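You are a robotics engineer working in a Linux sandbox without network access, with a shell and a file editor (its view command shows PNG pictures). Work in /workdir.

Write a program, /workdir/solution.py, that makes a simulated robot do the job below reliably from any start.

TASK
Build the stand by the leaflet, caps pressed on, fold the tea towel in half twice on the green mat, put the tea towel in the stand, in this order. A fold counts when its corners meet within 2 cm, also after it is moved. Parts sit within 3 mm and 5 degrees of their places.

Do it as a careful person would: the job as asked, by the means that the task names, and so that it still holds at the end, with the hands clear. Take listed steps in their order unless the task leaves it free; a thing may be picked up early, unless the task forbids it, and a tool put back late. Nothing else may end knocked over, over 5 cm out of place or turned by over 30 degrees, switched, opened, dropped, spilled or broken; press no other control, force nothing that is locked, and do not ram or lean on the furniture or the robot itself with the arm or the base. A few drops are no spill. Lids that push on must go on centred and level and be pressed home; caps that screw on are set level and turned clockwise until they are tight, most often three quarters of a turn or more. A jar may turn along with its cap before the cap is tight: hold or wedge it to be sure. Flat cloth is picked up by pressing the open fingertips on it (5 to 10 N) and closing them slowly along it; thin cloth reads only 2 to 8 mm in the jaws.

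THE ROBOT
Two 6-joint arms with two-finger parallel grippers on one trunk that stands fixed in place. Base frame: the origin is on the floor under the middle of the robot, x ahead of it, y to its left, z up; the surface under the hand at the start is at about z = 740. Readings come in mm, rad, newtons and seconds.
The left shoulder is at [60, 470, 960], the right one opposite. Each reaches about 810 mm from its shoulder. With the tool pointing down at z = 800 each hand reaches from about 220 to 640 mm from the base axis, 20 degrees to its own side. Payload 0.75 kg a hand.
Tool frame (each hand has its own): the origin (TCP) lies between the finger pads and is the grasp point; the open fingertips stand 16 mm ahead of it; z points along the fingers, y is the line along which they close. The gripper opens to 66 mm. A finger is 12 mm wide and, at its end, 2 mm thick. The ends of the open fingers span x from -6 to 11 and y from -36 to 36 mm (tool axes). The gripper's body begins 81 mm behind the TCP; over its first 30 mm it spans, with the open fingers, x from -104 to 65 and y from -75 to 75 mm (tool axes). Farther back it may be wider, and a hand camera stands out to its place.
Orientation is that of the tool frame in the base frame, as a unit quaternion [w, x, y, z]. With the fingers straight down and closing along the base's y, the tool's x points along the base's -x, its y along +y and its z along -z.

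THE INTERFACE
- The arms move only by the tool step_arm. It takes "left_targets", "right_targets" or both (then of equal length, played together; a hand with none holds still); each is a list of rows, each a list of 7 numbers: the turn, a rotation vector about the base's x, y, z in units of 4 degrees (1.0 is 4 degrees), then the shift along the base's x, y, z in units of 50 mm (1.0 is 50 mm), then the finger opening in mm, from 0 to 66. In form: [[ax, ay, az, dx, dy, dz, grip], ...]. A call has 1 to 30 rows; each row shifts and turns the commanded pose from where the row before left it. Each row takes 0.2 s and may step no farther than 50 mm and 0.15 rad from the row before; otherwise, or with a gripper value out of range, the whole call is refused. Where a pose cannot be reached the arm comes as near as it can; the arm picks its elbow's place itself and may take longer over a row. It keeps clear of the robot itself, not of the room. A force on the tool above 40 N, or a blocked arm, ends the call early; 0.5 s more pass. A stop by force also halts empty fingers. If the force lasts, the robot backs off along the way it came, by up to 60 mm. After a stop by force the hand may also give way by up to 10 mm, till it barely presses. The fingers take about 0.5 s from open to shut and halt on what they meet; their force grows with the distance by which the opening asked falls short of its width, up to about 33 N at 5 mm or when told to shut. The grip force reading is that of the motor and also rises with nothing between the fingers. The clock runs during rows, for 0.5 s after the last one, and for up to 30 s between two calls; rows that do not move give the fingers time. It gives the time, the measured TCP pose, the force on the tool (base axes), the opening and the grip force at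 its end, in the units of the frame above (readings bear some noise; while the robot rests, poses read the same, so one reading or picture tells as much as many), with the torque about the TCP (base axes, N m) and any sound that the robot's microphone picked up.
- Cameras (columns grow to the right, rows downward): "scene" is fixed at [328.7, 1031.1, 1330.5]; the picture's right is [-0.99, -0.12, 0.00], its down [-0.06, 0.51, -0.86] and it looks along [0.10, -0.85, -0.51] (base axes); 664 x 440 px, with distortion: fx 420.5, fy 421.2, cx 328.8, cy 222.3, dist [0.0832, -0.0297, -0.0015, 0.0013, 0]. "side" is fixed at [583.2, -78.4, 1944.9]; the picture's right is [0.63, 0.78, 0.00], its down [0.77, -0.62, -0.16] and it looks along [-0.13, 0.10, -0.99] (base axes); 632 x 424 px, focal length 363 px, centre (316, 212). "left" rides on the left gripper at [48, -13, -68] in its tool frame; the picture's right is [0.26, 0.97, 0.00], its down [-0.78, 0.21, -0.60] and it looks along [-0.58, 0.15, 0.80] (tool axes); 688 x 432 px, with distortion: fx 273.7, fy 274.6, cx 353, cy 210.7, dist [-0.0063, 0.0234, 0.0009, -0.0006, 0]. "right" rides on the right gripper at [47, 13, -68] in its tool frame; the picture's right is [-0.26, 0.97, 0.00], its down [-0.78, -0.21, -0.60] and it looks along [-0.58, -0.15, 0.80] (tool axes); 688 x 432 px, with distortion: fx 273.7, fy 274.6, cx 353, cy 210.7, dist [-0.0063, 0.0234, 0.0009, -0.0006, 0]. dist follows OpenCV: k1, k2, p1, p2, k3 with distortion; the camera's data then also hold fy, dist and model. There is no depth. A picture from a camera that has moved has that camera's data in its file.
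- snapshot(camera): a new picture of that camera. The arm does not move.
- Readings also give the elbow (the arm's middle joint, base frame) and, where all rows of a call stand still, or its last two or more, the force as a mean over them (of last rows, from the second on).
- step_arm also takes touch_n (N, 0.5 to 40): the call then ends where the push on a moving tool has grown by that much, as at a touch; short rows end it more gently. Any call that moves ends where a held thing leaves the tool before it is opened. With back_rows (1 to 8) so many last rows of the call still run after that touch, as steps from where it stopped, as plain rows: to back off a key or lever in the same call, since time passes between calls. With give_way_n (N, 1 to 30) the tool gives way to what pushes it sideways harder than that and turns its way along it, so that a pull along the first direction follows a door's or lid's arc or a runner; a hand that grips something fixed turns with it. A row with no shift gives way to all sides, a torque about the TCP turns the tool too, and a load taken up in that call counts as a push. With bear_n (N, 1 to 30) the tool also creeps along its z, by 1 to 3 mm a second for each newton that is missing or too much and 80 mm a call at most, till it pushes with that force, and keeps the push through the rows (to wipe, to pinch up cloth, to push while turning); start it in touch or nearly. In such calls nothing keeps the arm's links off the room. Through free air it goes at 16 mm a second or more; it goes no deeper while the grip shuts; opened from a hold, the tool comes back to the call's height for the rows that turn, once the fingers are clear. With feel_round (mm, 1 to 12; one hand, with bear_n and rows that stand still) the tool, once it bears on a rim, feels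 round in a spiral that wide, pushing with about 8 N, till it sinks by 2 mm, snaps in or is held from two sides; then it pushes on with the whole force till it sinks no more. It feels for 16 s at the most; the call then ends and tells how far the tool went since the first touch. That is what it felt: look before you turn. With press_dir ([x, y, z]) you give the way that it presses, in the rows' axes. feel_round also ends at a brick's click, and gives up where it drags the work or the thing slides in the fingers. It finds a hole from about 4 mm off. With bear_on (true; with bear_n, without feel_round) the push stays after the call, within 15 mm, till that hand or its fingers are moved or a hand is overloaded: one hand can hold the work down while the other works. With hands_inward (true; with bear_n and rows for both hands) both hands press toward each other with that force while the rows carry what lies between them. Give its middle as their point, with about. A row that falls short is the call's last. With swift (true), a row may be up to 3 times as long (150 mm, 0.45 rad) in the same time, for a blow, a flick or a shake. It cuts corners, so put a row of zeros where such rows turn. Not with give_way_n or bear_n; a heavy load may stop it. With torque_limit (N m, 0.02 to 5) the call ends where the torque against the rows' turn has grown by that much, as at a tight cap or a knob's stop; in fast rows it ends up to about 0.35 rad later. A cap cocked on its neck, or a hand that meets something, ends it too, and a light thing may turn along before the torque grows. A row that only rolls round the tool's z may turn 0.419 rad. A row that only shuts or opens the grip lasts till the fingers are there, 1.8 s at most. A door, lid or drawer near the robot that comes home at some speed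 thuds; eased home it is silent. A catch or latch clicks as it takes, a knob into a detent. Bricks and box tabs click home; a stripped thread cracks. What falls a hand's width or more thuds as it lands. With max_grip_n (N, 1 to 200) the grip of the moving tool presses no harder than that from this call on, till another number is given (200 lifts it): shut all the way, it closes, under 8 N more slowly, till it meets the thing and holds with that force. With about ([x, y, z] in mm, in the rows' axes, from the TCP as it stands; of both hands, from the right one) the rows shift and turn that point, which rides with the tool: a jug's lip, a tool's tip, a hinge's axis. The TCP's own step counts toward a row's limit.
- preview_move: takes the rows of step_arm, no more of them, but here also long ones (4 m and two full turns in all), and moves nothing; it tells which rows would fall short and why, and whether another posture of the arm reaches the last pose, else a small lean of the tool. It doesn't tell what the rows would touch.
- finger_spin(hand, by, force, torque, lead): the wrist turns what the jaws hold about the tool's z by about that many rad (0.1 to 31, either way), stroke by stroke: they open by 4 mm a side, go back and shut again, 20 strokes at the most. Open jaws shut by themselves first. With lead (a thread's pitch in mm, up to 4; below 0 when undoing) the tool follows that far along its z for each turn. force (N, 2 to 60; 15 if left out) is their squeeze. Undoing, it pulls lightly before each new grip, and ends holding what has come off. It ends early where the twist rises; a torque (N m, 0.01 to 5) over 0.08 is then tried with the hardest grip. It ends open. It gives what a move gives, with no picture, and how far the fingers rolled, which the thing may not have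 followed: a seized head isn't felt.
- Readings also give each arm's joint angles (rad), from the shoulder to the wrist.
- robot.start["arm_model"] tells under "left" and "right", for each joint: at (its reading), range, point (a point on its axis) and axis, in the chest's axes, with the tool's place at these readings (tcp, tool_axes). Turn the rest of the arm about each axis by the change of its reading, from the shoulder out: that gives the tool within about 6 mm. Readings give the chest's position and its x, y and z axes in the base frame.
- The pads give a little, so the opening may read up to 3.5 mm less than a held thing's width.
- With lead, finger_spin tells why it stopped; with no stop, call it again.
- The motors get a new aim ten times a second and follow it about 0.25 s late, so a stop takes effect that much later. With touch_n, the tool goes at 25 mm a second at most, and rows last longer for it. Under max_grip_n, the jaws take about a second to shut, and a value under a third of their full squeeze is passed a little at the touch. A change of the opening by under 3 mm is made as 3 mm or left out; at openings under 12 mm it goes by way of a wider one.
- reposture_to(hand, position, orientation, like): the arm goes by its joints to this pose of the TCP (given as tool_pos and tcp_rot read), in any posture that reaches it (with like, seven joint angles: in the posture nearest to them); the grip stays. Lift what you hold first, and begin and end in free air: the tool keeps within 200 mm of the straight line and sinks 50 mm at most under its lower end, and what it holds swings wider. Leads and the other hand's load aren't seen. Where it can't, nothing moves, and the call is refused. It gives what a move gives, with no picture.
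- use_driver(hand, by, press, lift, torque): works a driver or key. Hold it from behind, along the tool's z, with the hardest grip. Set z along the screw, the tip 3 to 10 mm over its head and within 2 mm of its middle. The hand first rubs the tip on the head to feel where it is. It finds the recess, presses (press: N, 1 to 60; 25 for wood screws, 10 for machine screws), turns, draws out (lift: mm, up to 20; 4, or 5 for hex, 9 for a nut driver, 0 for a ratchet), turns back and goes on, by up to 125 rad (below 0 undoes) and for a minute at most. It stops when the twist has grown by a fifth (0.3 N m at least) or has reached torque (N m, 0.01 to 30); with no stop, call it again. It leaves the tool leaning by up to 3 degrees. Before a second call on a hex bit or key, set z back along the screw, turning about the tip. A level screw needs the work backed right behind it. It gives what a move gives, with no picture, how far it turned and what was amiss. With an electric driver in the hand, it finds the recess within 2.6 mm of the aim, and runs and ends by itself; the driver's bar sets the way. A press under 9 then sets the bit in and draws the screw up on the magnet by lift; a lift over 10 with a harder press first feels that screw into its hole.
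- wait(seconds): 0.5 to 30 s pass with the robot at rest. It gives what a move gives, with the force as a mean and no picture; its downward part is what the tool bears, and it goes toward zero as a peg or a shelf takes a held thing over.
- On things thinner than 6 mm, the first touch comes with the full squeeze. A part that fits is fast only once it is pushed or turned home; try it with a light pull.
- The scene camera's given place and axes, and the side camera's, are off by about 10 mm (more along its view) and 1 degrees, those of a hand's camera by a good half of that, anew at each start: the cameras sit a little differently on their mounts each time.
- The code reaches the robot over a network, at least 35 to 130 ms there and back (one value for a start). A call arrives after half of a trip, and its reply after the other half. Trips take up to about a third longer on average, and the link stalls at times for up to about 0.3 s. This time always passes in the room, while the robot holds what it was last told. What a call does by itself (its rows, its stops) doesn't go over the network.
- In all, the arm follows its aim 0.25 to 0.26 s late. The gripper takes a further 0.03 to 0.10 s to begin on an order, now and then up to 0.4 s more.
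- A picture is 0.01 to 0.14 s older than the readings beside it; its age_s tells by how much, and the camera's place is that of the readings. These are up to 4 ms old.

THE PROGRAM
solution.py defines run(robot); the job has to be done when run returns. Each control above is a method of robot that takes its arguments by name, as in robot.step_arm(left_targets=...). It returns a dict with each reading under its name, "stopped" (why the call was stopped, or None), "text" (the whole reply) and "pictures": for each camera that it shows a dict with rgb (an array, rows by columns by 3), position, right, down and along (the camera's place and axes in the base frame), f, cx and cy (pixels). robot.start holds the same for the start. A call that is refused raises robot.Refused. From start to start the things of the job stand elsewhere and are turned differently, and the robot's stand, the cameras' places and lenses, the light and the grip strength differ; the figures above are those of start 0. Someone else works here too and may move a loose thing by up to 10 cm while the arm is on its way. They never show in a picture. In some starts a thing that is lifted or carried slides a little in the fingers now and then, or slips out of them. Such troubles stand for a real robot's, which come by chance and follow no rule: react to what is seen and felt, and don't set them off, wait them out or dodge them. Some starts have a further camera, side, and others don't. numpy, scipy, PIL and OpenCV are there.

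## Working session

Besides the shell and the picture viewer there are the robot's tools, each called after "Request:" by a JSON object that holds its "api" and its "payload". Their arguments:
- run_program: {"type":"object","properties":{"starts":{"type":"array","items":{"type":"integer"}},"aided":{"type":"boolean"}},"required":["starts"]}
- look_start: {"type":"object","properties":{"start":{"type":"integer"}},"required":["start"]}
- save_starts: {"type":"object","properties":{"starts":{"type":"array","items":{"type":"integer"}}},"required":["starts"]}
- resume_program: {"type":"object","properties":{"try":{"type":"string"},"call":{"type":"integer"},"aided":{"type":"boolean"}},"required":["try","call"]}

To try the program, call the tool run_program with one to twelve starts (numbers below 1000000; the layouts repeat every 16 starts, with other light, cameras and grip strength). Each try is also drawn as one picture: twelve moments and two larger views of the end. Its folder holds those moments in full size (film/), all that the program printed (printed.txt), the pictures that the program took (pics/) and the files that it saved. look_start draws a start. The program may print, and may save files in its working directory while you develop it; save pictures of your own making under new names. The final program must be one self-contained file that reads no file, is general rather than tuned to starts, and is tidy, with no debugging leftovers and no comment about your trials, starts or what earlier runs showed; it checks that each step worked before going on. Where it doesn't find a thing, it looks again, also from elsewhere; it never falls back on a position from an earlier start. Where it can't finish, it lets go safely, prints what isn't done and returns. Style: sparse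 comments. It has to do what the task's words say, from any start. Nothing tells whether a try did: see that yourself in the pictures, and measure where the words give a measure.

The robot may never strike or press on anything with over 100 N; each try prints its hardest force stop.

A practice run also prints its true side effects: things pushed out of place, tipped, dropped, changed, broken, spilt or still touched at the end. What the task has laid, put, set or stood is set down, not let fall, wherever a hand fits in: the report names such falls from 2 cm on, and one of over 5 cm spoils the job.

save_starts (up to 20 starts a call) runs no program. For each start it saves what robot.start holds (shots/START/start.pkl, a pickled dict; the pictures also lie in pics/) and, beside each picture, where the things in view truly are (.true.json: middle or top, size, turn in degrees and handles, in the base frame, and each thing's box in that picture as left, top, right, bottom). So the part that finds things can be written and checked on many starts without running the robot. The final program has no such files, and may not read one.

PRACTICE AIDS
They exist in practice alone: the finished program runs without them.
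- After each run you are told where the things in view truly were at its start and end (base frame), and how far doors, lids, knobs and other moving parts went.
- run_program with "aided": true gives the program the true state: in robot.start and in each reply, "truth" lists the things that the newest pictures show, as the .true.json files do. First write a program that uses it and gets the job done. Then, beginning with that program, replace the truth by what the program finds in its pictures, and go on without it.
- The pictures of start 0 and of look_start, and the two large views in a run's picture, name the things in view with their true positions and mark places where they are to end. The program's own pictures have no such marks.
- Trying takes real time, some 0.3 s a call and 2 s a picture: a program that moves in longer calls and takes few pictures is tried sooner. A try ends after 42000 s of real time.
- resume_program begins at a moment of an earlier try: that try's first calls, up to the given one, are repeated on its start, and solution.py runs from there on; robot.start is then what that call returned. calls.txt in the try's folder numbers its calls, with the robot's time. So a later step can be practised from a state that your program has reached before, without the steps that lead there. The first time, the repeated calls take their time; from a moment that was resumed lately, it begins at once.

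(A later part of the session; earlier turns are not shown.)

```bash
cd /workdir && cat src/a_geom.py src/b_arm.py
```

```text
"""Builds the tea towel stand, folds the towel twice and lays it in the stand.

Lengths are in mm. Poses are 4 x 4 matrices in the base frame.
"""
import contextlib
import copy
import functools
import itertools
import re

import cv2
import numpy as np
from scipy.optimize import least_squares
from scipy.spatial.transform import Rotation

import pickle, time, traceback  #dev
LOG = open('log.txt', 'w') if __name__ != 'sol' else None  #dev
KEPT = []  #dev
def say(*a):  #dev
    with np.printoptions(precision=2, suppress=True, linewidth=250):  #dev
        print(*[round(x, 2) if isinstance(x, float) else x for x in a], file=LOG, flush=True)  #dev
def packed(rgb):  #dev
    return cv2.imencode('.jpg', np.ascontiguousarray(rgb[..., ::-1]), [cv2.IMWRITE_JPEG_QUALITY, 95, cv2.IMWRITE_JPEG_SAMPLING_FACTOR, 0x111111])[1]  #dev
def keep(*a):  #dev
    if LOG:  #dev
        with open('log.pkl', 'ab') as f:  #dev
            pickle.dump(a, f)  #dev

TABLE = 740.0
UP = np.array([0.0, 0.0, 1.0])
rad, deg, norm = np.radians, np.degrees, np.linalg.norm


class Trouble(Exception):
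    """A step that did not work."""


# ---------------------------------------------------------------- geometry

def rx(a):
    c, s = np.cos(a), np.sin(a)
    return np.array([[1, 0, 0], [0, c, -s], [0, s, c]])


def ry(a):
    c, s = np.cos(a), np.sin(a)
    return np.array([[c, 0, s], [0, 1, 0], [-s, 0, c]])


def rz(a):
    c, s = np.cos(a), np.sin(a)
    return np.array([[c, -s, 0], [s, c, 0], [0, 0, 1]])


def spin(vector):
    return cv2.Rodrigues(np.asarray(vector, float))[0]


def turn_of(matrix):
    return Rotation.from_matrix(matrix[:3, :3]).as_rotvec()


def frame(position=(0, 0, 0), axes=np.eye(3)):
    pose = np.eye(4)
    pose[:3, :3], pose[:3, 3] = axes, position
    return pose


def inverse(pose):
    return frame(-pose[:3, :3].T @ pose[:3, 3], pose[:3, :3].T)


def apply(pose, points):
    return np.asarray(points, float) @ pose[:3, :3].T + pose[:3, 3]


def shifted(pose, by):
    return frame(pose[:3, 3] + by, pose[:3, :3])


def raised(pose, by):
    return shifted(pose, by * UP)


def blend(a, b, share):
    axes = spin(share * turn_of(b @ inverse(a))) @ a[:3, :3]
    return frame(a[:3, 3] + share * (b[:3, 3] - a[:3, 3]), axes)


def unit(vector):
    return vector / max(norm(vector), 1e-9)


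def wrap(angle, period=2 * np.pi):
    return (angle + period / 2) % period - period / 2


def bearing(vector):
    return np.arctan2(vector[1], vector[0])


def toward(angle):
    return np.array([np.cos(angle), np.sin(angle), 0.0])


def at_height(point, z):
    return np.array([point[0], point[1], z])


def tool_pose(position, heading, pitch=0.0, roll=0.0):
    """Fingers down; the hand camera looks along heading, and pitch leans the fingers that way."""
    return frame(position, rz(heading) @ rx(roll) @ ry(np.pi - pitch))


def heading_of(pose):
    return bearing(pose[:3, 1]) - np.pi / 2


# ---------------------------------------------------------------- arms

UPPER_ARM, FOREARM, HAND = np.array([59.6, 0.0, 300.0]), 300.0, 199.8
TIP = 16.0
OPEN = 66.0
SIDEWAYS = [0, 3, 5]
JOINT_LOW = np.array([-2.0, -1.6, 0.45, -2.6, 0.15, -2.9])
JOINT_HIGH = np.array([2.0, 1.17, 2.95, 2.6, 2.1, 2.9])
FRICTION, LOAD_FRICTION = rad([0.33, 0.1, 0.38, 0.15, 0.1, 0.2]), rad([0, 0.08, 0, 0, 0, 0])
SAG = rad([0.0, 0.13, 0.085, 0.0, 0.0, 0.0])
GIVE = rad([0.25, 0.25, 0.25, 0.8, 0.6, 0.8])


class Arm:
    """Kinematics, calibration and friction state of one arm."""

    def __init__(self, name, start):
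        self.name = name
        self.side = 1 if name == 'left' else -1
        self.shoulder = np.array(start['arm_model'][name]['point'][1]) + start['chest position']
        self.errors = np.zeros(16)
        self.tint = np.ones(3, np.float32)
        self.grip, self.taken = OPEN, None
        self.update(start)
        self.aim, self.steps = self.read.copy(), 0
        self.slack = np.zeros(6)
        self.goal = self.pose
        self.mount = inverse(self.fk(self.read)) @ camera_pose(start['pictures'][name])

    def update(self, reply):
        w, x, y, z = reply[self.name + '_tcp_rot']
        axes = Rotation.from_quat([x, y, z, w]).as_matrix()
        self.read = self.ik(frame(reply[self.name + '_tool_pos'], axes))
        self.opening = reply[self.name + '_grip_width']
        self.force = np.array(reply[self.name + '_contact_force'])

    def fk(self, q):
        upper = rz(q[0]) @ ry(q[1])
        fore = upper @ ry(q[2])
        axes = fore @ rz(q[3]) @ ry(q[4]) @ rz(q[5])
        return frame(self.shoulder + upper @ UPPER_ARM + FOREARM * fore[:, 2] + HAND * axes[:, 2], axes)

    def ik(self, pose):
        wrist = pose[:3, 3] - HAND * pose[:3, 2] - self.shoulder
        upper, crook = norm(UPPER_ARM), np.arctan2(UPPER_ARM[0], UPPER_ARM[2])
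        bend = np.arccos(np.clip((wrist @ wrist - upper ** 2 - FOREARM ** 2) / (2 * upper * FOREARM), -1, 1))
        waist = bearing(wrist)
        lift = (np.arctan2(norm(wrist[:2]), wrist[2]) - crook
                - np.arctan2(FOREARM * np.sin(bend), upper + FOREARM * np.cos(bend)))
        rest = (rz(waist) @ ry(lift + bend + crook)).T @ pose[:3, :3]
        return np.array([waist, lift, bend + crook, bearing(rest[:, 2]),
                         np.arccos(np.clip(rest[2, 2], -1, 1)), np.arctan2(rest[2, 1], -rest[2, 0])])

    def margin(self, pose):
        """How far the nearest joint is from its limit at this pose; below zero it is out of reach."""
        q = self.ik(pose)
        return min((q - JOINT_LOW).min(), (JOINT_HIGH - q).min())

    @staticmethod
    def load(q):
        """Rough gravity torque on each joint, N m."""
        fore = ry(q[1] + q[2])
        hand = fore @ rz(q[3]) @ ry(q[4])
        lever = np.cross(hand[:, 2], -0.7 * UP)
        elbow = lever[1] + 4.1 * fore[0, 2]
        shoulder = elbow + 0.024 * (ry(q[1]) @ UPPER_ARM)[0]
        return np.array([0.0, shoulder, elbow, lever @ fore[:, 2], lever @ hand[:, 1], 0.0])

    def offsets(self, q, errors=None):
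        errors = self.errors if errors is None else errors
        flex = np.r_[0, errors[12:16], 0] * (self.load(q) - [0, 8, 4, 0, 0, 0])
        return rad(errors[:6] + flex)

    def true_camera(self, q, errors=None):
        errors = self.errors if errors is None else errors
        mount = frame(self.mount[:3, 3] + errors[6:9], spin(rad(errors[9:12])) @ self.mount[:3, :3])
        return self.fk(q + self.offsets(q, errors)) @ mount

    @property
    def pose(self):
        return self.fk(self.read + self.offsets(self.read))

    def reading_for(self, pose):
        q = self.ik(pose)
        return q - self.offsets(q)

    def lag(self, q, slack):
        """How far the joints rest from their aim after moving in the directions slack (-1 to 1)."""
        load = self.load(q)
        return SAG * load - slack * (FRICTION + LOAD_FRICTION * np.abs(load))

    def torques(self, q, force):
        """The joint torques, in N m, with which the fingertips exert a force."""
        tip = apply(self.fk(q), TIP * UP)
        return np.array([(apply(self.fk(q + 1e-3 * joint), TIP * UP) - tip) @ force for joint in np.eye(6)])

    def natural_heading(self, point):
        return bearing(point - self.shoulder)


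def camera_pose(picture):
    axes = np.array([picture['right'], picture['down'], picture['along']], float).T
    return frame(picture['position'], Rotation.from_matrix(axes).as_matrix())


class Rig:
    """Moves the arms to true poses and takes pictures."""

    def __init__(self, robot):
        self.robot = robot
        self.left, self.right = Arm('left', robot.start), Arm('right', robot.start)
        self.arms = (self.left, self.right)
        self.snaps = 0
        self.clock = 0.0  #dev
        self.calls = 0  #dev
        self.truth = robot.start.get('truth')  #dev

    def note(self, reply):
        for arm in self.arms:
            arm.update(reply)
        self.snaps += bool(re.search(r'heard:.*snap', reply['text']))
        self.clock = reply['clock']  #dev
        self.calls += 1  #dev
        self.reply = reply  #dev
        for line in reply['text'].split('\n'):  #dev
            if 'sound' in line.lower() or 'heard' in line.lower(): say('   SOUND', self.calls, line)  #dev
        return reply

    def aim_at(self, arm, q):
        """Gives the arm an absolute aim: steps let its aim drift, and after a stop it is not known."""
        aim = arm.fk(q)
        x, y, z, w = Rotation.from_matrix(aim[:3, :3]).as_quat()
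        self.note(self.robot.reposture_to(hand=arm.name, position=aim[:3, 3].tolist(), orientation=[w, x, y, z]))
        arm.aim, arm.steps = q, 0

    def resync(self, arm, pose):
        q = arm.reading_for(pose)
        arm.goal, arm.slack = pose, np.clip((q - arm.read) / rad(0.3), -1, 1)
        self.aim_at(arm, q - arm.lag(q, arm.slack))

    def send(self, aims, grips=None, **options):
        """Plays joint aims, {arm: [q, ...]}, ramping to any new grips; returns why it was stopped, if it was."""
        count, first = len(next(iter(aims.values()))), 0
        widths = {arm: np.linspace(arm.grip, (grips or {}).get(arm, arm.grip), count + 1)[1:] for arm in aims}
        while first < count:
            rows, part = {}, slice(first, first + 30)
            for arm, path in aims.items():
                poses = [arm.fk(q) for q in [arm.aim] + path[part]]
                rows[arm.name + '_targets'] = [
                    [*(deg(turn_of(b @ inverse(a))) / 4).tolist(), *((b - a)[:3, 3] / 50).tolist(), float(width)]
                    for a, b, width in zip(poses, poses[1:], widths[arm][part])]
                arm.aim, arm.grip, arm.steps = path[part][-1], widths[arm][part][-1], arm.steps + 1
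            reply = self.note(self.robot.step_arm(**rows, **options))
            keep('step', self.calls, [(a.name, a.aim.copy(), a.read.copy(), a.force, np.array(reply[a.name + '_moment']), reply.get(a.name + '_mean force'), a.slack.copy()) for a in aims])  #dev
            stopped = reply['stopped'] or ('out of reach' if 'out of reach' in reply['text'] else None)
            if stopped: say('   STOP', stopped, [l for l in reply['text'].split('\n') if 'reach' in l])  #dev
            slip = re.search(r'row (\d+).*left the tool', stopped or '')
            if slip and grips:
                # Cloth that shifts between moving jaws counts as lost.
                first += int(slip[1])
                for arm in aims:
                    arm.grip = widths[arm][first - 1]
                    self.aim_at(arm, aims[arm][first - 1])
            elif stopped:
                for arm in aims:
                    self.resync(arm, arm.pose)
                return stopped
            else:
                first += 30
        return None

    @staticmethod
    def eased(paths, speed):
        """The places on the paths, counted in poses, of rows that ease in and out."""
        spans = np.max([[max(norm((b - a)[:3, 3]), 270 * norm(turn_of(b @ inverse(a))), 1e-3)
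                         for a, b in zip(path, path[1:])] for path in paths], axis=0)
        marks, steps = np.r_[0, np.cumsum(spans)], []
        while sum(steps) < marks[-1]:
            steps.insert(0, min(0.2 * speed, 6.0 * 2 ** min(len(steps), 4)))
        if len(steps) > 3:
            steps = [steps[0] / 2] + steps
        return np.interp(np.cumsum(steps) / sum(steps) * marks[-1], marks, np.arange(len(marks)))

    def follow(self, paths, speed=180.0, pressing=False, push=None, **options):
        """Moves along {arm: [pose, ...]} together, at no speed a row to each pose.

        push is {arm: the force to exert, one for all poses or one for each}.
        """
        paths = {arm: [arm.goal] + path for arm, path in paths.items()}
        count = len(next(iter(paths.values())))
        places = self.eased(paths.values(), speed) if speed else range(1, count)
        aims, slacks = {}, {}
        for arm, path in paths.items():
            aims[arm] = []
            last, slack = arm.reading_for(path[0]), arm.slack
            for place in places:
                k = min(int(place), count - 2)
                pose = blend(path[k], path[k + 1], place - k)
                q = arm.reading_for(pose)
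                if arm.margin(pose) < min(-0.06, arm.margin(path[0]) - 0.01) or abs(q[5] - last[5]) > 1:
                    raise Trouble(f'the {arm.name} arm cannot reach {pose[:3, 3].round()}')
                torque = arm.torques(q, np.resize(push[arm], (count - 1, 3))[min(int(np.ceil(place)), count - 1) - 1]) if push else np.zeros(6)
                slack = np.clip(slack + (q - last) / rad(0.1), -1, 1)
                slack[1:3] = np.where(np.abs(torque) > 0.3, np.sign(torque), slack)[1:3]
                if pressing:
                    slack[1] = max(slack[1], 0.3)
                last = q
                aims[arm].append(q + GIVE * torque - arm.lag(q, slack))
            slacks[arm] = slack
        aims = self.within_limits(aims)
        for arm, path in paths.items():
            arm.goal, arm.slack = path[-1], slacks[arm]
        return self.send(aims, **options)

    @staticmethod
    def within_limits(aims):
        """Splits the rows that would step too far."""
        out = {arm: [] for arm in aims}
        for row in zip(*aims.values()):
            lasts = [out[arm][-1] if out[arm] else arm.aim for arm in aims]
            pairs = [(arm.fk(a), arm.fk(b)) for arm, a, b in zip(aims, lasts, row)]
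            parts = int(max(max(norm((b - a)[:3, 3]) / 47, norm(turn_of(b @ inverse(a))) / 0.143) for a, b in pairs)) + 1
            for arm, a, b in zip(aims, lasts, row):
                out[arm] += [a + (b - a) * (k + 1) / parts for k in range(parts)]
        return out

    def move(self, arm, *poses, speed=180.0):
        """A free move; a wide turn of the wrist goes the way that its joint allows."""
        if arm.steps > 10 and arm.goal[2, 3] > TABLE + 120:
            with contextlib.suppress(self.robot.Refused):
                self.aim_at(arm, arm.aim)
        path = [arm.goal]
        for pose in poses:
            start, roll = path[-1], (arm.ik(path[-1])[5], arm.ik(pose)[5])
            if abs(roll[1] - roll[0]) > 1.5:
                for share in (0.25, 0.5, 0.75):
                    fingers = unit(start[:3, 2] + share * (pose[:3, 2] - start[:3, 2]))
                    axes = spin(np.cross(start[:3, 2], fingers)) @ start[:3, :3]
                    q = arm.ik(frame(blend(start, pose, share)[:3, 3], axes))
                    path.append(arm.fk(np.r_[q[:5], roll[0] + share * (roll[1] - roll[0])]))
            path.append(pose)
        self.move_together({arm: path[1:]}, speed)

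    def move_together(self, paths, speed=180.0, **options):
        stopped = self.follow(paths, speed, **options)
        if stopped:
            raise Trouble(f'a move was stopped: {stopped}')

    def settle(self, *arms, within=1.0, tries=5):
        """Works off what friction left of the way to the goal."""
        for _ in range(tries):
            aims = {}
            for arm in arms:
                miss = arm.goal @ inverse(arm.pose)
                if max(norm((arm.goal - arm.pose)[:3, 3]), 130 * norm(turn_of(miss))) < within:
                    continue
                q = arm.reading_for(arm.goal)
                due = np.abs(q - arm.read) > within * rad([0.055, 0.055, 0.08, 0.15, 0.15, 0.2])
                way = np.sign(q - arm.read)
                onward = due & (way * arm.slack > 0.99)
                arm.slack = np.where(due, way, arm.slack)
                aim = np.where(onward, arm.aim + q - arm.read, np.where(due, q - arm.lag(q, 0.85 * arm.slack), arm.aim))
                aims[arm] = [(arm.aim + aim) / 2, aim]
            if not aims or self.send(aims):
                break
            say('      settle', *[np.r_[(a.goal - a.pose)[:3, 3], deg(turn_of(a.goal @ inverse(a.pose)))] for a in aims])  #dev

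    def home_in(self, arm, pose, within=0.35, tries=14):
        """Comes down onto pose again and again, each time with only the joints that are still off."""
        want = arm.reading_for(pose)
        out, radius = toward(want[0]), norm((pose[:3, 3] - arm.shoulder)[:2])
        away = rad([0.6, -1.2, -1.3, 0.8, 2.5, 1.0])
        lag, back = arm.lag(want, -np.sign(away)), arm.lag(want, np.sign(away))
        moving, count, still = np.ones(6, bool), np.zeros(6), arm.aim
        for attempt in range(tries):
            rows = [want + away - back] * 2 + [want + share * away - lag for share in (0.5, 0.15, 0)]
            if self.send({arm: [np.where(moving, row, still) for row in rows]}):
                raise Trouble('the hand was stopped above the stand')
            count += moving
            lag += moving * (arm.read - arm.aim - lag) / np.minimum(count, 3)
            still = arm.aim.copy()
            still[SIDEWAYS] = (arm.read - (lag + back) / 2)[SIDEWAYS]
            miss, turn = apply(pose, TIP * UP) - apply(arm.pose, TIP * UP), turn_of(pose @ inverse(arm.pose))[2]
            allowed = within * (1 + 0.08 * attempt)
            swing = miss @ np.cross(UP, out)
            moving[0] = abs(swing) > allowed
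            moving[[1, 2, 4]] = abs(miss @ out) > 1.3 * allowed or abs(miss[2]) > 2
            want[0] = arm.read[0] + moving[0] * swing / radius
            twist = turn - (want[0] - arm.read[0])
            moving[3], moving[5] = False, 130 * abs(twist) > allowed
            want[5] = arm.read[5] - twist
            say('      home', np.array([miss @ out, swing, miss[2], deg(turn)]), moving.astype(int))  #dev
            if not moving.any():
                break
        arm.goal, arm.slack = arm.pose, -np.sign(away)
        arm.slack[SIDEWAYS] = 0
        return still - arm.read

    def jaws(self, arm, opening, rows=1, **options):
        arm.grip = opening
        self.send({arm: [arm.aim] * rows}, **options)
        return arm.opening

    def shoot(self, arm, tag=''):
        reply = self.robot.snapshot(camera=arm.name)
        picture = reply['pictures'][arm.name]
        self.truth = reply.get('truth')  #dev
        shot = Shot(picture, arm)
        say('   shot', self.calls + 1, arm.name, tag, 't', self.clock, arm.pose[:3, 3])  #dev
        self.calls += 1  #dev
        keep('shot', self.calls, tag, arm.name, {**picture, 'rgb': packed(picture['rgb']), 'tint': arm.tint}, arm.errors.copy(), arm.mount, arm.opening, self.truth)  #dev
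        return shot
```

```bash
cd /workdir && cat dev/devtools.py dev/e50.py dev/e51.py dev/e58.py dev/e59.py dev/lg.sh; cat dev/t60.py dev/t68.py dev/t69.py
```

```text
def watch(rig, arm, target, heading, distance, tilt):
    rig.travel(arm, view_pose(arm, target, heading, distance, 10, tilt), opening=66)
    rig.watcher = arm.name

def peek(rig, tag, cams=('scene',)):
    cams = ([rig.watcher] if getattr(rig, 'watcher', None) else []) + list(cams)
    for c in cams:
        r = rig.robot.snapshot(camera=c); rig.calls += 1
        keep('peek', tag, c, packed(r['pictures'][c]['rgb']))
    rig.truth = r.get('truth')
    for t in rig.truth or []:
        if t['name'] == 'tea towel':
            c = np.array(t['own_corners'])
            f = lambda v: str(np.round(v).astype(int).tolist()).replace(' ', '')
            say('PEEK', rig.calls, tag, f(c), 'gaps', f(c[3] - c[0]), f(c[2] - c[1]), *(['second', f(c[0] - c[1]), f(c[3] - c[2]), 'worst', round(max(norm(a - b) for a in c for b in c))] if norm(c[0] - c[1]) < 100 else []))
            return np.array(t['own_corners'])

def run_number():
    import os
    return int(os.path.basename(os.getcwd()).split('_')[0])

def start_number():
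    import os
    return int(os.path.basename(os.getcwd()).split('start')[1].split('_')[0])

def checkpoint(job, tag):
    state = {k: v for k, v in vars(job).items() if k not in ('robot', 'reply', 'left', 'right', 'arms', 'built', 'slats', 'truth')}
    state.update(built=len(job.built), left=vars(job.left), right=vars(job.right))
    pickle.dump(state, open(f'state_{job.calls}.pkl', 'wb')); say('CHECKPOINT', tag, job.calls, 't', job.clock)

def restored(cls, robot, run, call):
    class R:
        start = pickle.load(open(f'/workdir/shots/{start_number() % 16}/start.pkl', 'rb'))
    job = cls(R); job.robot = robot
    state = pickle.load(open(f'/workdir/runs/{run:03d}_start{start_number()}/state_{call}.pkl', 'rb'))
    for arm in job.arms: vars(arm).update(state.pop(arm.name))
    vars(job).update(state); job.built = LEAFLET[:job.built]
    return job
def run(robot):
    try:
        job = Job(robot)
        job.work(job.steps())
        say('END', job.calls, job.clock)
    except Exception:
        say(traceback.format_exc())
VARIANTS = {}
def run(robot):
    try:
        P.update(VARIANTS.get(start_number() // 16, {}))
        job = Job(robot)
        job.prepare(); job.make_room(); peek(job, 'room')
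        job.fold_lengthwise(); checkpoint(job, 'fold1')
        job.fold_across(); checkpoint(job, 'fold2')
    except Exception:
        say(traceback.format_exc())
import glob as _g
def last_state(run, tag):
    for l in open(f'/workdir/runs/{run:03d}_start{start_number()}/log.txt'):
        if l.startswith('CHECKPOINT ' + tag): return int(l.split(' t ')[0].split()[-1])
def run(robot):
    try:
        job = restored(Job, robot, 122, last_state(122, 'part 9'))
        for arm in job.arms: job.aim_at(arm, arm.aim)
        self, arm, seat = job, job.right, CAP_SEATS[0]
        held = self.take_upright_cap(arm, self.measure_cap(arm, self.pass_cap()))
        for off in ([0,0],[2,0],[0,2],[-2,0],[0,-2],[2.5,2.5],[-2.5,-2.5]):
            aim = shifted(self.over_dowel(seat, held), [*off, 0])
            self.move(arm, raised(aim, 22))
            bias = self.home_in(arm, raised(aim, 4), within=0.5)
            self.sink(arm, [raised(arm.goal, -4)], bias, 1.0)
            say('TRIAL', off, (arm.pose - aim)[:3, 3], arm.force)
            t = self.clock
            reply = self.note(robot.step_arm(right_targets=[[0] * 7] * 3, bear_n=8, feel_round=5, press_dir=[0, 0, -1]))
            say('FELT', self.clock - t, (arm.pose - aim)[:3, 3], arm.force, arm.opening, reply['stopped'], [l for l in reply['text'].split('\n') if not l.startswith(('left', 'right', 'chest', 'clock'))])
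            self.shoot(arm, 'felt')
            say('TRUE', [(t['name'][:5], t.get('centre'), t.get('yaw')) for t in self.truth if t['name'] in ('stand', 'dowel cap') and t.get('centre')])
            self.note(robot.step_arm(right_targets=[[0, 0, 0, 0, 0, 0.06, 0]] * 14))
            self.resync(arm, raised(aim, 35))
    except Exception:
        say(traceback.format_exc())
def run(robot):
    try:
        job = Job(robot)
        job.work(job.steps()[:3 if start_number() % 16 == 11 else 1])
        if start_number() % 16 != 11:
            job.survey_stand(); job.rest(job.right); job.survey_parts()
            far = max(job.slats, key=lambda s: norm(s[1][:2, 3] - job.left.shoulder[:2]) * (s[2] > 0.6))
            job.slats = [far]
            job.attempt(lambda: job.pass_slat(far[0])); job.shoot(job.left, 'x')
    except Exception:
        say(traceback.format_exc())
#!/bin/bash
pat=$1; shift
for r in "$@"; do for d in /workdir/runs/${r}*; do echo "== $(basename $d)"; grep -E "$pat|Error|Trouble|STOP" $d/log.txt | cut -c1-200; done; done
# corners of layers L1..L4 in the fold's own axes (side, end), relative to their mean: tag RUN...
import re,sys,glob,numpy as np
tags=sys.argv[1].split(',')
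for r in sys.argv[2:]:
  for d in sorted(glob.glob(f'/workdir/runs/{r}*'),key=lambda d:(d.split('start')[0],int(d.split('start')[1].split('_')[0]))):
    try: L=open(d+'/log.txt').read().split('\n')
    except: continue
    op=[l.split()[-1] for l in L if re.match(r'FAR \[',l)]
    out=f"{d.split('/')[-1]:13s} op {op[-1][:4] if op else '-':5s}"
    for tag in tags:
        P=[l for l in L if re.match(rf'PEEK \d+ {tag} ',l)]
        if not P: continue
        c=np.array(eval(P[-1].split()[3]),float)
        if np.linalg.norm(c[0]-c[1])>200: out+=f" | {tag} L {(c[3]-c[0])[:2].astype(int)} R {(c[2]-c[1])[:2].astype(int)}"; continue
        q=c[[0,3,2,1]]; w=max(np.linalg.norm(a-b) for a in c for b in c); q=q-q[0]
        f=lambda v:' '.join(f'{int(x):3d}' for x in v[1:])
        out+=f" | {tag} x {f(q[:,0])} y {f(q[:,1])} z {f(q[:,2])} w {w:3.0f}"
    print(out)
from lib import *
import os
ims=[];lab=[]
for a in sys.argv[1:]:
    r,tag,k=a.split(':')
    S=[s for s in shots(r,tag,tint=False) if s.tag==tag]
    for i in k.split(','):
        ims.append(S[int(i)].rgb); lab.append(f'{r} {tag} {i}')
grid(ims,cols=int(os.environ.get('COLS',2)),labels=lab,scale=float(os.environ.get('S',0.8)))
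from lib import *
name=sys.argv[1]
for r in sys.argv[2:]:
  for d in sorted(glob.glob(f'/workdir/runs/{r}*')):
    seen=[]
    try: E=records(d,'shot')
    except Exception: continue
    for e in E:
        for t in e[-1] or []:
            if t['name']==name and t.get('centre'):
                k=(t.get('centre'),t.get('yaw'))
                if not seen or k!=seen[-1][1]: seen.append((e[1],k))
    print(d[-14:],str(seen[:14]).replace('.0','').replace(' ',''))
```

```bash
cd /workdir
python3 - <<'E'
exec(open('dev/ed.py').read())
between('src/g_build.py', '    def bring_near', '        points = [centre + 16', '''    def bring_near(self, arm, bar, pose):
        """Rakes a slat toward the robot with the shut fingers until it can be gripped, as far as the table is bare."""
        centre, heading = pose[:3, 3], arm.natural_heading(pose[:3, 3])
        ahead = toward(heading + wrap(bearing(pose[:, 1]) - heading, np.pi))
        shot, by = self.look(arm, centre - 125 * ahead, heading, 260, 4, 4, 'lane'), -20 * ahead
        while norm(by) < 120 and side_lean(arm, shifted(pose, by)) > rad(11):
            lane = apply(shifted(pose, by - 20 * ahead - SLAT_HEIGHT * UP), np.linspace(*bar.holes * [1.1, 1, 1], 40))
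            if share_of(WOOD, lane, [shot]) < 0.93:
                break
            by -= 5 * ahead
''')
sub('src/g_build.py', ('''            grip = leaned(arm, tool_pose(pose[:3, 3] + TIP * UP, bearing(pose[:, 0])), pose[:3, 3], margin=0.03)
            if abs(grip[2, 1]) < np.sin(rad(13)):
''', '''            if side_lean(arm, pose) < rad(17):
'''), ('''class Builder(Hands):''', '''def side_lean(arm, pose):
    """How far the hand has to lean across a slat at pose to reach it."""
    grip = leaned(arm, tool_pose(pose[:3, 3] + TIP * UP, bearing(pose[:, 0])), pose[:3, 3], margin=0.03)
    return np.arcsin(abs(grip[2, 1]))


class Builder(Hands):'''))
E
sed -n '/def bring_near/,/def pass_slat/p' src/g_build.py; cat src/c_shot.py | sed -n '/def share_of/,/^def [a-r,t-z]/p'; grep -n "def share_of" -A14 src/*.py; cat dev/ed.py
```

```text
    def bring_near(self, arm, bar, pose):
        """Rakes a slat toward the robot with the shut fingers until it can be gripped, as far as the table is bare."""
        centre, heading = pose[:3, 3], arm.natural_heading(pose[:3, 3])
        ahead = toward(heading + wrap(bearing(pose[:, 1]) - heading, np.pi))
        shot, by = self.look(arm, centre - 125 * ahead, heading, 260, 4, 4, 'lane'), -20 * ahead
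        while norm(by) < 120 and side_lean(arm, shifted(pose, by)) > rad(11):
            lane = apply(shifted(pose, by - 20 * ahead - SLAT_HEIGHT * UP), np.linspace(*bar.holes * [1.1, 1, 1], 40))
            if share_of(WOOD, lane, [shot]) < 0.93:
                break
            by -= 5 * ahead
        points = [centre + 16 * ahead + 3 * UP + share * by for share in (0, 0.3, 0.6, 1)]
        hook = [tip_pose(point, heading, least_pitch(arm, point, heading, 0.08, 45)) for point in points]
        self.travel(arm, raised(hook[0], 45), raised(hook[0], 18), opening=0)
        self.settle(arm, within=2)
        self.move_together({arm: hook[:1]}, speed=30, push={arm: -2 * UP})
        say('DRAG', centre, by, apply(arm.pose, TIP * UP) - apply(arm.goal, TIP * UP), arm.force); self.shoot(arm, 'rake')  #dev
        self.move_together({arm: hook[1:]}, speed=40, push={arm: -2 * UP})
        self.move(arm, raised(shifted(hook[-1], 6 * ahead), 50), speed=100)
        self.jaws(arm, OPEN)
        return shifted(pose, by)

    def pass_slat(self, bar):
src/e_find.py:44:def share_of(colour, points, shots):
src/e_find.py-45-    """Which share of the points has that colour, going by the pictures that see them."""
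src/e_find.py-46-    seen = np.array([shot.colour_at(points) for shot in shots])
src/e_find.py-47-    return (seen == colour).sum(0).sum(-1) / np.maximum((seen > 0).sum(0).sum(-1), 1)
src/e_find.py-48-
src/e_find.py-49-
src/e_find.py-50-def best_rectangle(chart, merits, half_x, half_y, band, step):
src/e_find.py-51-    """The level pose (height zero) of the rectangle with the most merit just inside it and the least just outside.
src/e_find.py-52-
src/e_find.py-53-    Also gives the share of its outline that the merits bear out.
src/e_find.py-54-    """
src/e_find.py-55-    reach = int((np.hypot(half_x, half_y) + band) / chart.cell)
src/e_find.py-56-    x, y = np.meshgrid(*[np.arange(-reach, reach + 1) * chart.cell] * 2)
src/e_find.py-57-    peaks = []
src/e_find.py-58-    for turn in rad(np.arange(-90, 90, step)):
def sub(fn, *pairs):
    s=open(fn).read()
    for a,b in pairs:
        assert s.count(a)==1, (fn, a, s.count(a))
        s=s.replace(a,b)
    open(fn,'w').write(s)
def between(fn, a, b, new):
    s=open(fn).read(); i=s.index(a); j=len(s) if b is None else s.index(b,i+1)
    open(fn,'w').write(s[:i]+new+s[j:])
```

```bash
cd /workdir && cat src/e_find.py
```

```text
# ---------------------------------------------------------------- the parts and how they are found

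SLAT_WIDTH, SLAT_HEIGHT, HOLE, HOLE_INSET = 18.0, 11.0, 4.85, 10.0
BASE, TRAY = TABLE + 12.0, TABLE + 9.0
DOWEL_X, DOWEL_Y, DOWEL, RED_TOP, WOOD_TOP = 130.0, 100.0, 3.95, 55.0, 67.0
CAP_HEIGHT, SIGN_TOP, SLATS_TOP = 19.0, 53.0, 44.0
MAT, TOWEL, STRIP, FOLDED = np.array([[170.0, 240.0], [140.0, 200.0], [70.0, 200.0], [70.0, 100.0]])
BAND = 35.5
HALF_TURN = frame(axes=rz(np.pi))


class Bar:
    """A kind of slat. Its frame lies in the middle of its underside, with x along it."""

    def __init__(self, name, colour, length, sign=()):
        self.name, self.colour, self.length = name, colour, length
        self.span = length - 2 * HOLE_INSET
        self.block = np.array([[-length / 2, -SLAT_WIDTH / 2, 0], [length / 2, SLAT_WIDTH / 2, SLAT_HEIGHT]])
        self.holes = np.array([[side * self.span / 2, 0, SLAT_HEIGHT] for side in (-1, 1)])
        self.shape = Shape([self.block, *sign], rings=[(*hole, HOLE) for hole in self.holes])


LONG, SHORT = Bar('long slat', WOOD, 280.0), Bar('short slat', TEAL, 220.0)
BOARD = Bar('price board', DARK, 220.0, [[[-80, -3.8, SLAT_HEIGHT], [80, 3.8, SIGN_TOP]]])


def discs(*profile):
    return np.concatenate([ring(0, 0, z, radius, np.arange(28) * np.pi / 14)[0] for z, radius in profile])


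# The cap's frame lies in its middle, with z toward its head; the stub's lies in the top of a red dowel.
CAP = [discs((-9.5, 11), (4, 11)), discs((4, 11), (6.5, 12), (8.5, 11.3), (9.5, 9.3))]
STUB = [discs((SLATS_TOP - RED_TOP, DOWEL), (-1, DOWEL), (0, DOWEL - 0.8))]


def stand_shape(screens=()):
    """The stand's frame lies in the middle of the base's top, with x toward the wooden dowels."""
    rods = [(x, y, 0, WOOD_TOP if x > 0 else RED_TOP, DOWEL) for x in (-DOWEL_X, DOWEL_X) for y in (-DOWEL_Y, DOWEL_Y)]
    return Shape([[[-143, -113, -12], [143, 113, 0]]], rods, screens=screens)


def share_of(colour, points, shots):
    """Which share of the points has that colour, going by the pictures that see them."""
    seen = np.array([shot.colour_at(points) for shot in shots])
    return (seen == colour).sum(0).sum(-1) / np.maximum((seen > 0).sum(0).sum(-1), 1)


def best_rectangle(chart, merits, half_x, half_y, band, step):
    """The level pose (height zero) of the rectangle with the most merit just inside it and the least just outside.

    Also gives the share of its outline that the merits bear out.
    """
    reach = int((np.hypot(half_x, half_y) + band) / chart.cell)
    x, y = np.meshgrid(*[np.arange(-reach, reach + 1) * chart.cell] * 2)
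    peaks = []
    for turn in rad(np.arange(-90, 90, step)):
        c, s = np.cos(turn), np.sin(turn)
        out = np.maximum(np.abs(c * x + s * y) - half_x, np.abs(c * y - s * x) - half_y)
        mask = (-np.clip(2 * out / chart.cell, -1, 1) * (np.abs(out) < band)).astype(np.float32)
        merit = cv2.filter2D(merits.astype(np.float32), -1, mask, borderType=cv2.BORDER_CONSTANT) / np.abs(mask).sum()
        peaks.append((merit.max(), turn, chart.place(np.unravel_index(merit.argmax(), merit.shape)[::-1])))
    share, turn, spot = max(peaks, key=lambda peak: peak[0])
    return frame(at_height(spot, 0), rz(turn)), share


def find_holes(shot, chart, z):
    """Dark spots in wood or teal: (colour, place)."""
    holes, turns = [], np.arange(8) * np.pi / 4
    green = lookup(shot.smooth[..., 1] * shot.clear, chart.pixels(shot, z))
    around = np.sort([np.roll(green, (6.8 / chart.cell * toward(turn)[:2]).round().astype(int), (1, 0))
                      for turn in turns], axis=0)
    depth = cv2.GaussianBlur(green, (0, 0), 2.2 / chart.cell) / (around[1:4].mean(0) + 1)
    lowest = (depth == cv2.erode(depth, np.ones((11, 11)))) & (depth < 0.9) & (around[0] > 0)
    for spot in chart.place(np.argwhere(lowest)[:, ::-1]):
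        rim = shot.colour_at(ring(*spot, z, 7.0, turns)[0])
        if shot.colour_at([[*spot, z]])[0] not in (UNSEEN, RED):
            holes += [(colour, at_height(spot, z)) for colour in (WOOD, TEAL) if (rim == colour).sum() >= 5]
    return holes


def slat_guesses(shot, bar, holes):
    """Poses in which the bar might lie, going by two of the holes, or by one and the edges that run from it."""
    eye, line = shot.camera[:3, 3], np.linspace(12, bar.span - 40, 30)[:, None]
    for first, second in itertools.combinations(holes, 2):
        scale = bar.span / norm(second - first)
        middle = eye + scale * ((first + second) / 2 - eye) - SLAT_HEIGHT * UP
        if -8 < middle[2] - TABLE < 35 and share_of(bar.colour, first + line * unit(second - first), [shot]) > 0.6:
            yield frame(middle, rz(bearing(second - first)))
    axes = np.array([rz(turn) for turn in rad(np.arange(0, 360, 0.5))])
    for spot in holes:
        lanes = [spot + line * axes[:, None, :, 0] + side * axes[:, None, :, 1] for side in (-13, -5, 5, 13)]
        shades = [lookup(shot.smooth * shot.clear[..., None], shot.project(lane)) for lane in lanes]
        seen = np.min(shades, axis=(0, 3)) > 0
        steps = [np.minimum(norm(a - b, axis=2) / (norm(a + b, axis=2) + 1), 0.08) for a, b in (shades[:2], shades[2:])]
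        filled = np.minimum(share_of(bar.colour, lanes[1], [shot]), share_of(bar.colour, lanes[2], [shot]))
        best = (filled + (seen * sum(steps)).sum(1) / (seen.sum(1) + 3)).argmax()
        for level in (TABLE, TRAY) if filled[best] > 0.7 else ():
            hole = eye + (spot - eye) * (level + SLAT_HEIGHT - eye[2]) / (spot[2] - eye[2])
            yield frame(hole + bar.span / 2 * axes[best, :, 0] - SLAT_HEIGHT * UP, axes[best])


def find_slats(shots, low, high):
    """The slats that lie flat in a region: (bar, pose, merit), best first. One end may be covered."""
    chart, found = Chart(low, high, 1.0), []
    every = {shot: find_holes(shot, chart, TRAY + 7) for shot in shots}
    marks = {shot: shot.project([spot for _, spot in holes]) for shot, holes in every.items() if holes}
    for shot, holes in every.items():
        for bar in (LONG, SHORT):
            spine, spread = np.linspace(*bar.holes, 30), np.array([2, 2, 2, 0.1, 0.5, 1])
            for guess in slat_guesses(shot, bar, [spot for colour, spot in holes if colour == bar.colour]):
                pose, support = fit(bar.shape, guess, [shot], spread)
                if support > 0.5 and len(shots) > 1:
                    pose, support = fit(bar.shape, pose, shots, spread)
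                colours = np.array([other.colour_at(apply(pose, spine)) for other in shots])
                if support > 0.5 and (colours == bar.colour).any(0).sum() > 10:
                    matched = sum(any(norm(pixels - other.project(hole), axis=1).min() < 4 for other, pixels in marks.items())
                                  for hole in apply(pose, bar.holes))
                    found.append((bar, pose, support * np.sqrt(np.mean(colours.any(0))) * (0.6 + 0.2 * matched)))
    slats = []
    for bar, pose, merit in sorted(found, key=lambda slat: -slat[2]):
        if not any(lies_along(bar, pose, other, 14 if merit > 0.7 else 24) for _, other, _ in slats):
            slats.append((bar, pose, merit))
    return slats


def lies_along(bar, pose, other, within):
    ends = apply(inverse(other) @ pose, bar.holes)
    return abs(ends[:, 1].mean()) < within and abs(ends[:, 0].mean()) < bar.span / 2 and np.ptp(ends[:, 1]) < 50


def find_board(shot, near):
    """The price board standing within reach of a pose, and its merit. Its lettering faces its own y."""
    grey = shot.smooth.max(2)
    dark = (grey < 0.42 * np.percentile(grey[shot.clear > 0], 90)) & (shot.colours == DARK)
    merits = (2.0 * cv2.morphologyEx(dark.astype(np.uint8), cv2.MORPH_CLOSE, np.ones((9, 9))) - 1) * shot.clear
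    chart = Chart(near[:2, 3] - 250, near[:2, 3] + 250, 2.0)
    level = raised(best_rectangle(chart, lookup(merits, chart.pixels(shot, near[2, 3] + 15)), 108, 14, 14, 1.0)[0], near[2, 3])
    options = []
    for across in range(-15, 16, 3):
        pose = search(BOARD.shape, level @ frame([0, across, 0]), [shot], np.array([6, 1.5, 0, 0, 0, 1.5]), 1500)
        options.append(fit(BOARD.shape, pose, [shot], np.array([2, 2, 2, 0.1, 0.3, 1])))
    pose, support = max(options, key=lambda option: (merits * shot.cover(BOARD.shape.corners, option[0])).sum())
    side = np.sign(apply(inverse(pose), shot.camera[:3, 3])[1])
    face = apply(pose, [[x, 3.8 * side, z] for x in range(-70, 70, 2) for z in range(22, 44, 2)])
    shades = lookup(grey, shot.project(face))
    lettered = np.mean(shades > 1.6 * np.percentile(shades, 25)) > 0.06
    say('   board', pose[:3, 3], support, float(np.mean(shades > 1.6 * np.percentile(shades, 25))))  #dev
    filled = merits[shot.cover(BOARD.shape.corners, pose) > 0].mean()
    return pose if lettered == (side > 0) else pose @ HALF_TURN, support * (filled > 0.6)


def squared(held):
    """The pose in the hand that the pads give a bar: midway between them and parallel to them."""
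    along, across = unit(held[:3, 0] * [1, 0, 1]), np.sign(held[1, 1]) * np.array([0, 1, 0])
    return frame(held[:3, 3] * [1, 0, 1], np.c_[along, across, np.cross(along, across)])


def pivoted(held, angle):
    pads = np.array([1.0, 0.0, 11.0])
    return frame(pads, ry(angle)) @ shifted(held, -pads)


def pivot_by_edges(shot, bar, held):
    fits = [fit(Shape([bar.block]), shot.tool @ pivoted(held, rad(angle)), [shot], np.array([0.01, 0.3, 0.01, 0.01, 5, 0.3]))
            for angle in (-6, -3, 0, 3, 6)]
    return turn_of(inverse(shot.tool) @ max(fits, key=lambda option: option[1])[0] @ inverse(held))[1]


def pivot_by_hole(shot, bar, held, near):
    angles = near + rad(np.arange(-3.5, 3.5, 0.04))
    lanes = [[-np.sign(held[0, 0]) * (bar.span / 2 + x), np.sign(held[1, 1]) * y, SLAT_HEIGHT]
             for x in range(-9, 10) for y in (-7, -4, -3, -2, -1, 0, 1)]
    pixels = shot.project([apply(shot.tool @ pivoted(held, angle), lanes) for angle in angles])
    colours = lookup(shot.smooth * shot.arm.tint, pixels).reshape(len(angles), 19, -1, 3)
    hole = colours[:, 6:13].mean(1)
    rim = np.minimum(np.minimum(colours[:, :4].mean(1), colours[:, 15:].mean(1)), hole[:, :1])
    # A finger, which has no colour, may hide a part of the hole.
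    depth = (np.maximum(rim - hole, 0)[..., 1] * (np.ptp(rim, axis=2) > 20)).mean(1) / colours[..., 1].max()
    return angles[depth.argmax()] if depth.max() > 0.04 else np.nan


def pivot_in_hand(before, shot, bar, held):
    """How far a held slat has turned between the pads since the picture before, and whether that is more than they give."""
    if bar is BOARD:
        return 0.0, False
    rough = pivot_by_edges(shot, bar, held) - pivot_by_edges(before, bar, held)
    fine = pivot_by_hole(shot, bar, held, rough) - pivot_by_hole(before, bar, held, 0)
    say('      pivot', float(deg(rough)), float(deg(fine)))  #dev
    return (rough, abs(rough) > rad(1.8)) if np.isnan(fine) else (fine, not -1.1 < deg(fine) < 0.6)


def find_stand(shots, mat, level, low, high):
    """The rough pose of the stand, built up to level, and whether its red dowels are where that puts them."""
    chart = Chart(low, high, 3.0)
    colours = chart.colours(shots, BASE + level / 2)
    merits = 1.0 * np.isin(colours, (PALE, TEAL)) - np.isin(colours, (WOOD, GREEN, RED))
    merits = np.where(on_mat(chart, mat, 25), -1, merits)
    pose = raised(best_rectangle(chart, merits, 143, 91 if level else 113, 20, 2.0)[0], BASE)
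    shape = stand_shape([[[-139, -109, 0], [139, 109, level]]] if level else ())
    pose = search(shape, pose, shots, np.array([10, 14, 0, 0, 0, 3]), 20000)
    pose, _ = fit(shape, pose, shots, np.array([3, 3, 2, 0.2, 0.2, 1]))
    shafts = [[-DOWEL_X, y, z] for y in (-DOWEL_Y, DOWEL_Y) for z in np.arange(level + 3, RED_TOP, 3)]
    pose = max((pose, pose @ HALF_TURN), key=lambda option: share_of(RED, apply(option, shafts), shots))
    return pose, share_of(RED, apply(pose, shafts), shots)


def solid_red(red, scale):
    """The parts of a red mask, at scale pixels to the mm, that are as broad as a cap; printed lines are not."""
    _, labels, stats, _ = cv2.connectedComponentsWithStats((~red).astype(np.uint8), connectivity=4)
    filled = (red | (stats[labels, cv2.CC_STAT_AREA] < 80 * scale ** 2)).astype(np.uint8)
    size = int(8 * scale) * 2 + 1
    core = cv2.morphologyEx(filled, cv2.MORPH_OPEN, cv2.getStructuringElement(cv2.MORPH_ELLIPSE, (size, size)))
    return filled & cv2.dilate(core, np.ones((int(scale) * 2 + 1,) * 2))


def find_caps(shots, low, high):
    """Rough places of the red blobs of a cap's size."""
    level, chart, caps = TRAY + 8, Chart(low, high, 1.0), []
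    for shot in shots:
        colours = lookup(shot.colours, chart.pixels(shot, level), cv2.INTER_NEAREST)
        _, _, stats, middles = cv2.connectedComponentsWithStats(solid_red(colours == RED, 1.0))
        for area, spot in zip(stats[1:, cv2.CC_STAT_AREA], chart.place(middles[1:])):
            if area < 1400:
                caps.append((norm(spot - shot.camera[:2, 3]), at_height(spot, level)))
    kept = []
    for _, spot in sorted(caps, key=lambda cap: cap[0]):
        if all(norm(spot - other) > 22 for other in kept):
            kept.append(spot)
    return kept


def red_near(shot, centre, reach):
    return (shot.colours == RED) & (shot.cover([discs((-reach, reach), (reach, reach))], frame(centre)) > 0)


def match(solids, pose, shots, blobs, steps):
    """Moves pose along x, y, z and about z until its outlines best cover the blobs; returns it and the overlap."""
    def overlap(pose):
        masks = [shot.cover(solids, pose) & shot.clear for shot in shots]
        both = sum(cv2.countNonZero(mask & blob) for mask, blob in zip(masks, blobs))
        return both / max(sum(map(cv2.countNonZero, masks + blobs)) - both, 1)

    blobs, best = [blob.astype(np.uint8) for blob in blobs], -1.0
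    moves = [move for move in np.r_[np.diag(steps), -np.diag(steps)] if move.any()]
    for share in (1, 0.5, 0.25, 0.1, 0.05):
        for _ in range(12):
            options = [frame(pose[:3, 3] + share * move[:3], rz(rad(share * move[3])) @ pose[:3, :3]) for move in moves]
            score, option = max(((overlap(option), option) for option in [pose] + options), key=lambda pair: pair[0])
            if score <= best:
                break
            best, pose = score, option
    return pose, best


def cap_pose(shots, spot):
    """The pose of the cap at spot, upright, on its side or on its head, and how well it fits."""
    blobs = [solid_red(red_near(shot, spot, 26), shot.lens[0, 0] / norm(spot - shot.camera[:3, 3])) for shot in shots]
    pose, overlap = match(CAP, frame(spot), shots, blobs, [3, 3, 3, 0])
    options = [match(CAP, frame(pose[:3, 3], axes), shots, blobs, [1, 1, 1, turn])
               for axes, turn in [(rx(np.pi), 0)] + [(rz(rad(turn)) @ ry(rad(86)), 15) for turn in range(0, 360, 60)]]
    other = max(options, key=lambda option: option[1])
    say('   cap', pose[:3, 3], overlap, np.array([option[1] for option in options]))  #dev
    return other if other[1] > overlap + 0.015 else (pose, overlap)


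def find_mat(shots):
    chart = Chart((200, -520), (780, 460), 4.0)
    colours = chart.colours(shots, TABLE)
    return raised(best_rectangle(chart, 1.0 * (colours == GREEN) - (colours == WOOD), *MAT, 20, 2.0)[0], CLOTH)


def on_mat(chart, mat, inset):
    return (np.abs(apply(inverse(mat), np.stack([chart.x, chart.y, 0 * chart.x], -1))[..., :2]) < MAT - inset).all(-1)


def find_towel_in(stand, shots):
    """The folded towel on the stand's floor, which is greyer than it, and how well it fits."""
    chart, merits = Chart(stand[:2, 3] - 210, stand[:2, 3] + 210, 2.0), 0
    for shot in shots:
        red, _, blue = (cv2.GaussianBlur(channel, (0, 0), 1) for channel in shot.tinted())
        cloth = (shot.colours == RED) | (shot.colours == PALE) & (red > 1.115 * blue)
        merits += lookup((2.0 * cloth - 1) * shot.clear, chart.pixels(shot, BASE + 6))
    pose, share = best_rectangle(chart, np.clip(merits, -1, 1), *FOLDED, 20, 2.0)
    return raised(pose if pose[:3, 0] @ stand[:3, 1] > 0 else pose @ HALF_TURN, BASE + 1), share


class ClothView:
    """Tells cloth from what it lies on in some pictures. Poses of cloth are level."""

    def __init__(self, shots, mat):
        self.shots, self.mat = shots, mat

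    def merits(self, chart):
        colours = chart.colours(self.shots, CLOTH)
        cloth = np.isin(colours, (PALE, RED)) | on_mat(chart, self.mat, 6) & np.isin(colours, (WOOD, DARK))
        return np.select([cloth, colours == UNSEEN], [1, 0], -1).astype(np.float32)

    def whole(self, half):
        """The rectangle of cloth with these half sizes, x pointing away from the robot, and how well it fits."""
        chart = Chart((150, -480), (780, 460), 3.0)
        pose, share = best_rectangle(chart, self.merits(chart), *half, 24, 2.0)
        return raised(pose, CLOTH), share

    def corner(self, guess, side, legs, reach, turns=12):
        """The corner near guess, where the edge that x points out of meets the one on the given side, and how clear it is.

        legs are the lengths of the two edges to go by.
        """
        size = max(legs) + 1.5 * reach + 10
        chart, peaks = Chart(guess[:2, 3] - size, guess[:2, 3] + size, 1.0), []
        merits = self.merits(chart)
        x, y = np.meshgrid(*[np.arange(-leg - reach - 6, reach + 7) for leg in legs[::-1]], indexing='ij')
        spots, near = np.stack([x + 0.5, side * (y + 0.5), 0 * x], -1), np.maximum(np.abs(x), np.abs(y)) <= reach
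        for turn in rad(np.arange(-turns, turns + 1, 1.5)):
            pose = guess @ frame(axes=rz(turn))
            seen = lookup(merits, chart.cells(apply(pose, spots - [0.5, side * 0.5, 0])), cv2.INTER_NEAREST)
            shares = []
            for axis, leg in enumerate(legs):
                steps = np.mean([(np.roll(seen, k, axis) > 0) & (np.roll(seen, -1 - k, axis) < 0) for k in range(5)], axis=0)
                total = np.cumsum(steps, 1 - axis)
                shares.append((total - np.roll(total, leg, 1 - axis)) / leg)
            merit = np.sqrt(np.maximum(shares[0] * shares[1], 0)) * near
            peaks.append((merit.max(), pose @ frame(spots.reshape(-1, 3)[merit.argmax()])))
        share, pose = max(peaks, key=lambda peak: peak[0])
        return pose, share

    def covered(self, corner, side):
        """For what length each edge of a corner, first the one that x points out of, borders on neither mat nor table."""
        chart, along = Chart(corner[:2, 3] - 100, corner[:2, 3] + 100, 1.0), np.arange(-80.0, 12)
        edges = [[[12, side * y, 0] for y in along], [[x, side * 12, 0] for x in along]]
        colours = lookup(chart.colours(self.shots, CLOTH), chart.cells(apply(corner, edges)), cv2.INTER_NEAREST)
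        return np.isin(colours, (DARK, PALE)).sum(1)

    def shortfall(self, corner):
        """Where along the y of a corner the pile ends, and how far its top layer, told by the red band, stops short of that."""
        along, found = np.arange(-95.0, 30), []
        for inset in (14, 24, 34):
            spots = apply(corner, np.stack(np.broadcast_arrays(np.arange(-3.0, 4)[:, None] - inset, along, 3.0), -1))
            colours = self.shots[0].colour_at(spots)
            cloth = np.flatnonzero(np.isin(colours, (PALE, RED, WOOD)).mean(0) > 0.5)
            band = np.flatnonzero(np.convolve((colours == RED).mean(0), np.ones(8), 'valid') > 6.8)
            if len(cloth) and len(band):
                end = along[cloth[np.argmax(np.r_[np.diff(cloth), 99] > 8)]]
                found.append((end, end - along[band[0]] - BAND))
        return max(found, key=lambda pair: pair[1]) if found else (0, np.inf)
```

```bash
cd /workdir && python3 dev/build.py dev/devtools.py dev/e50.py
```

```text
(no output)
```

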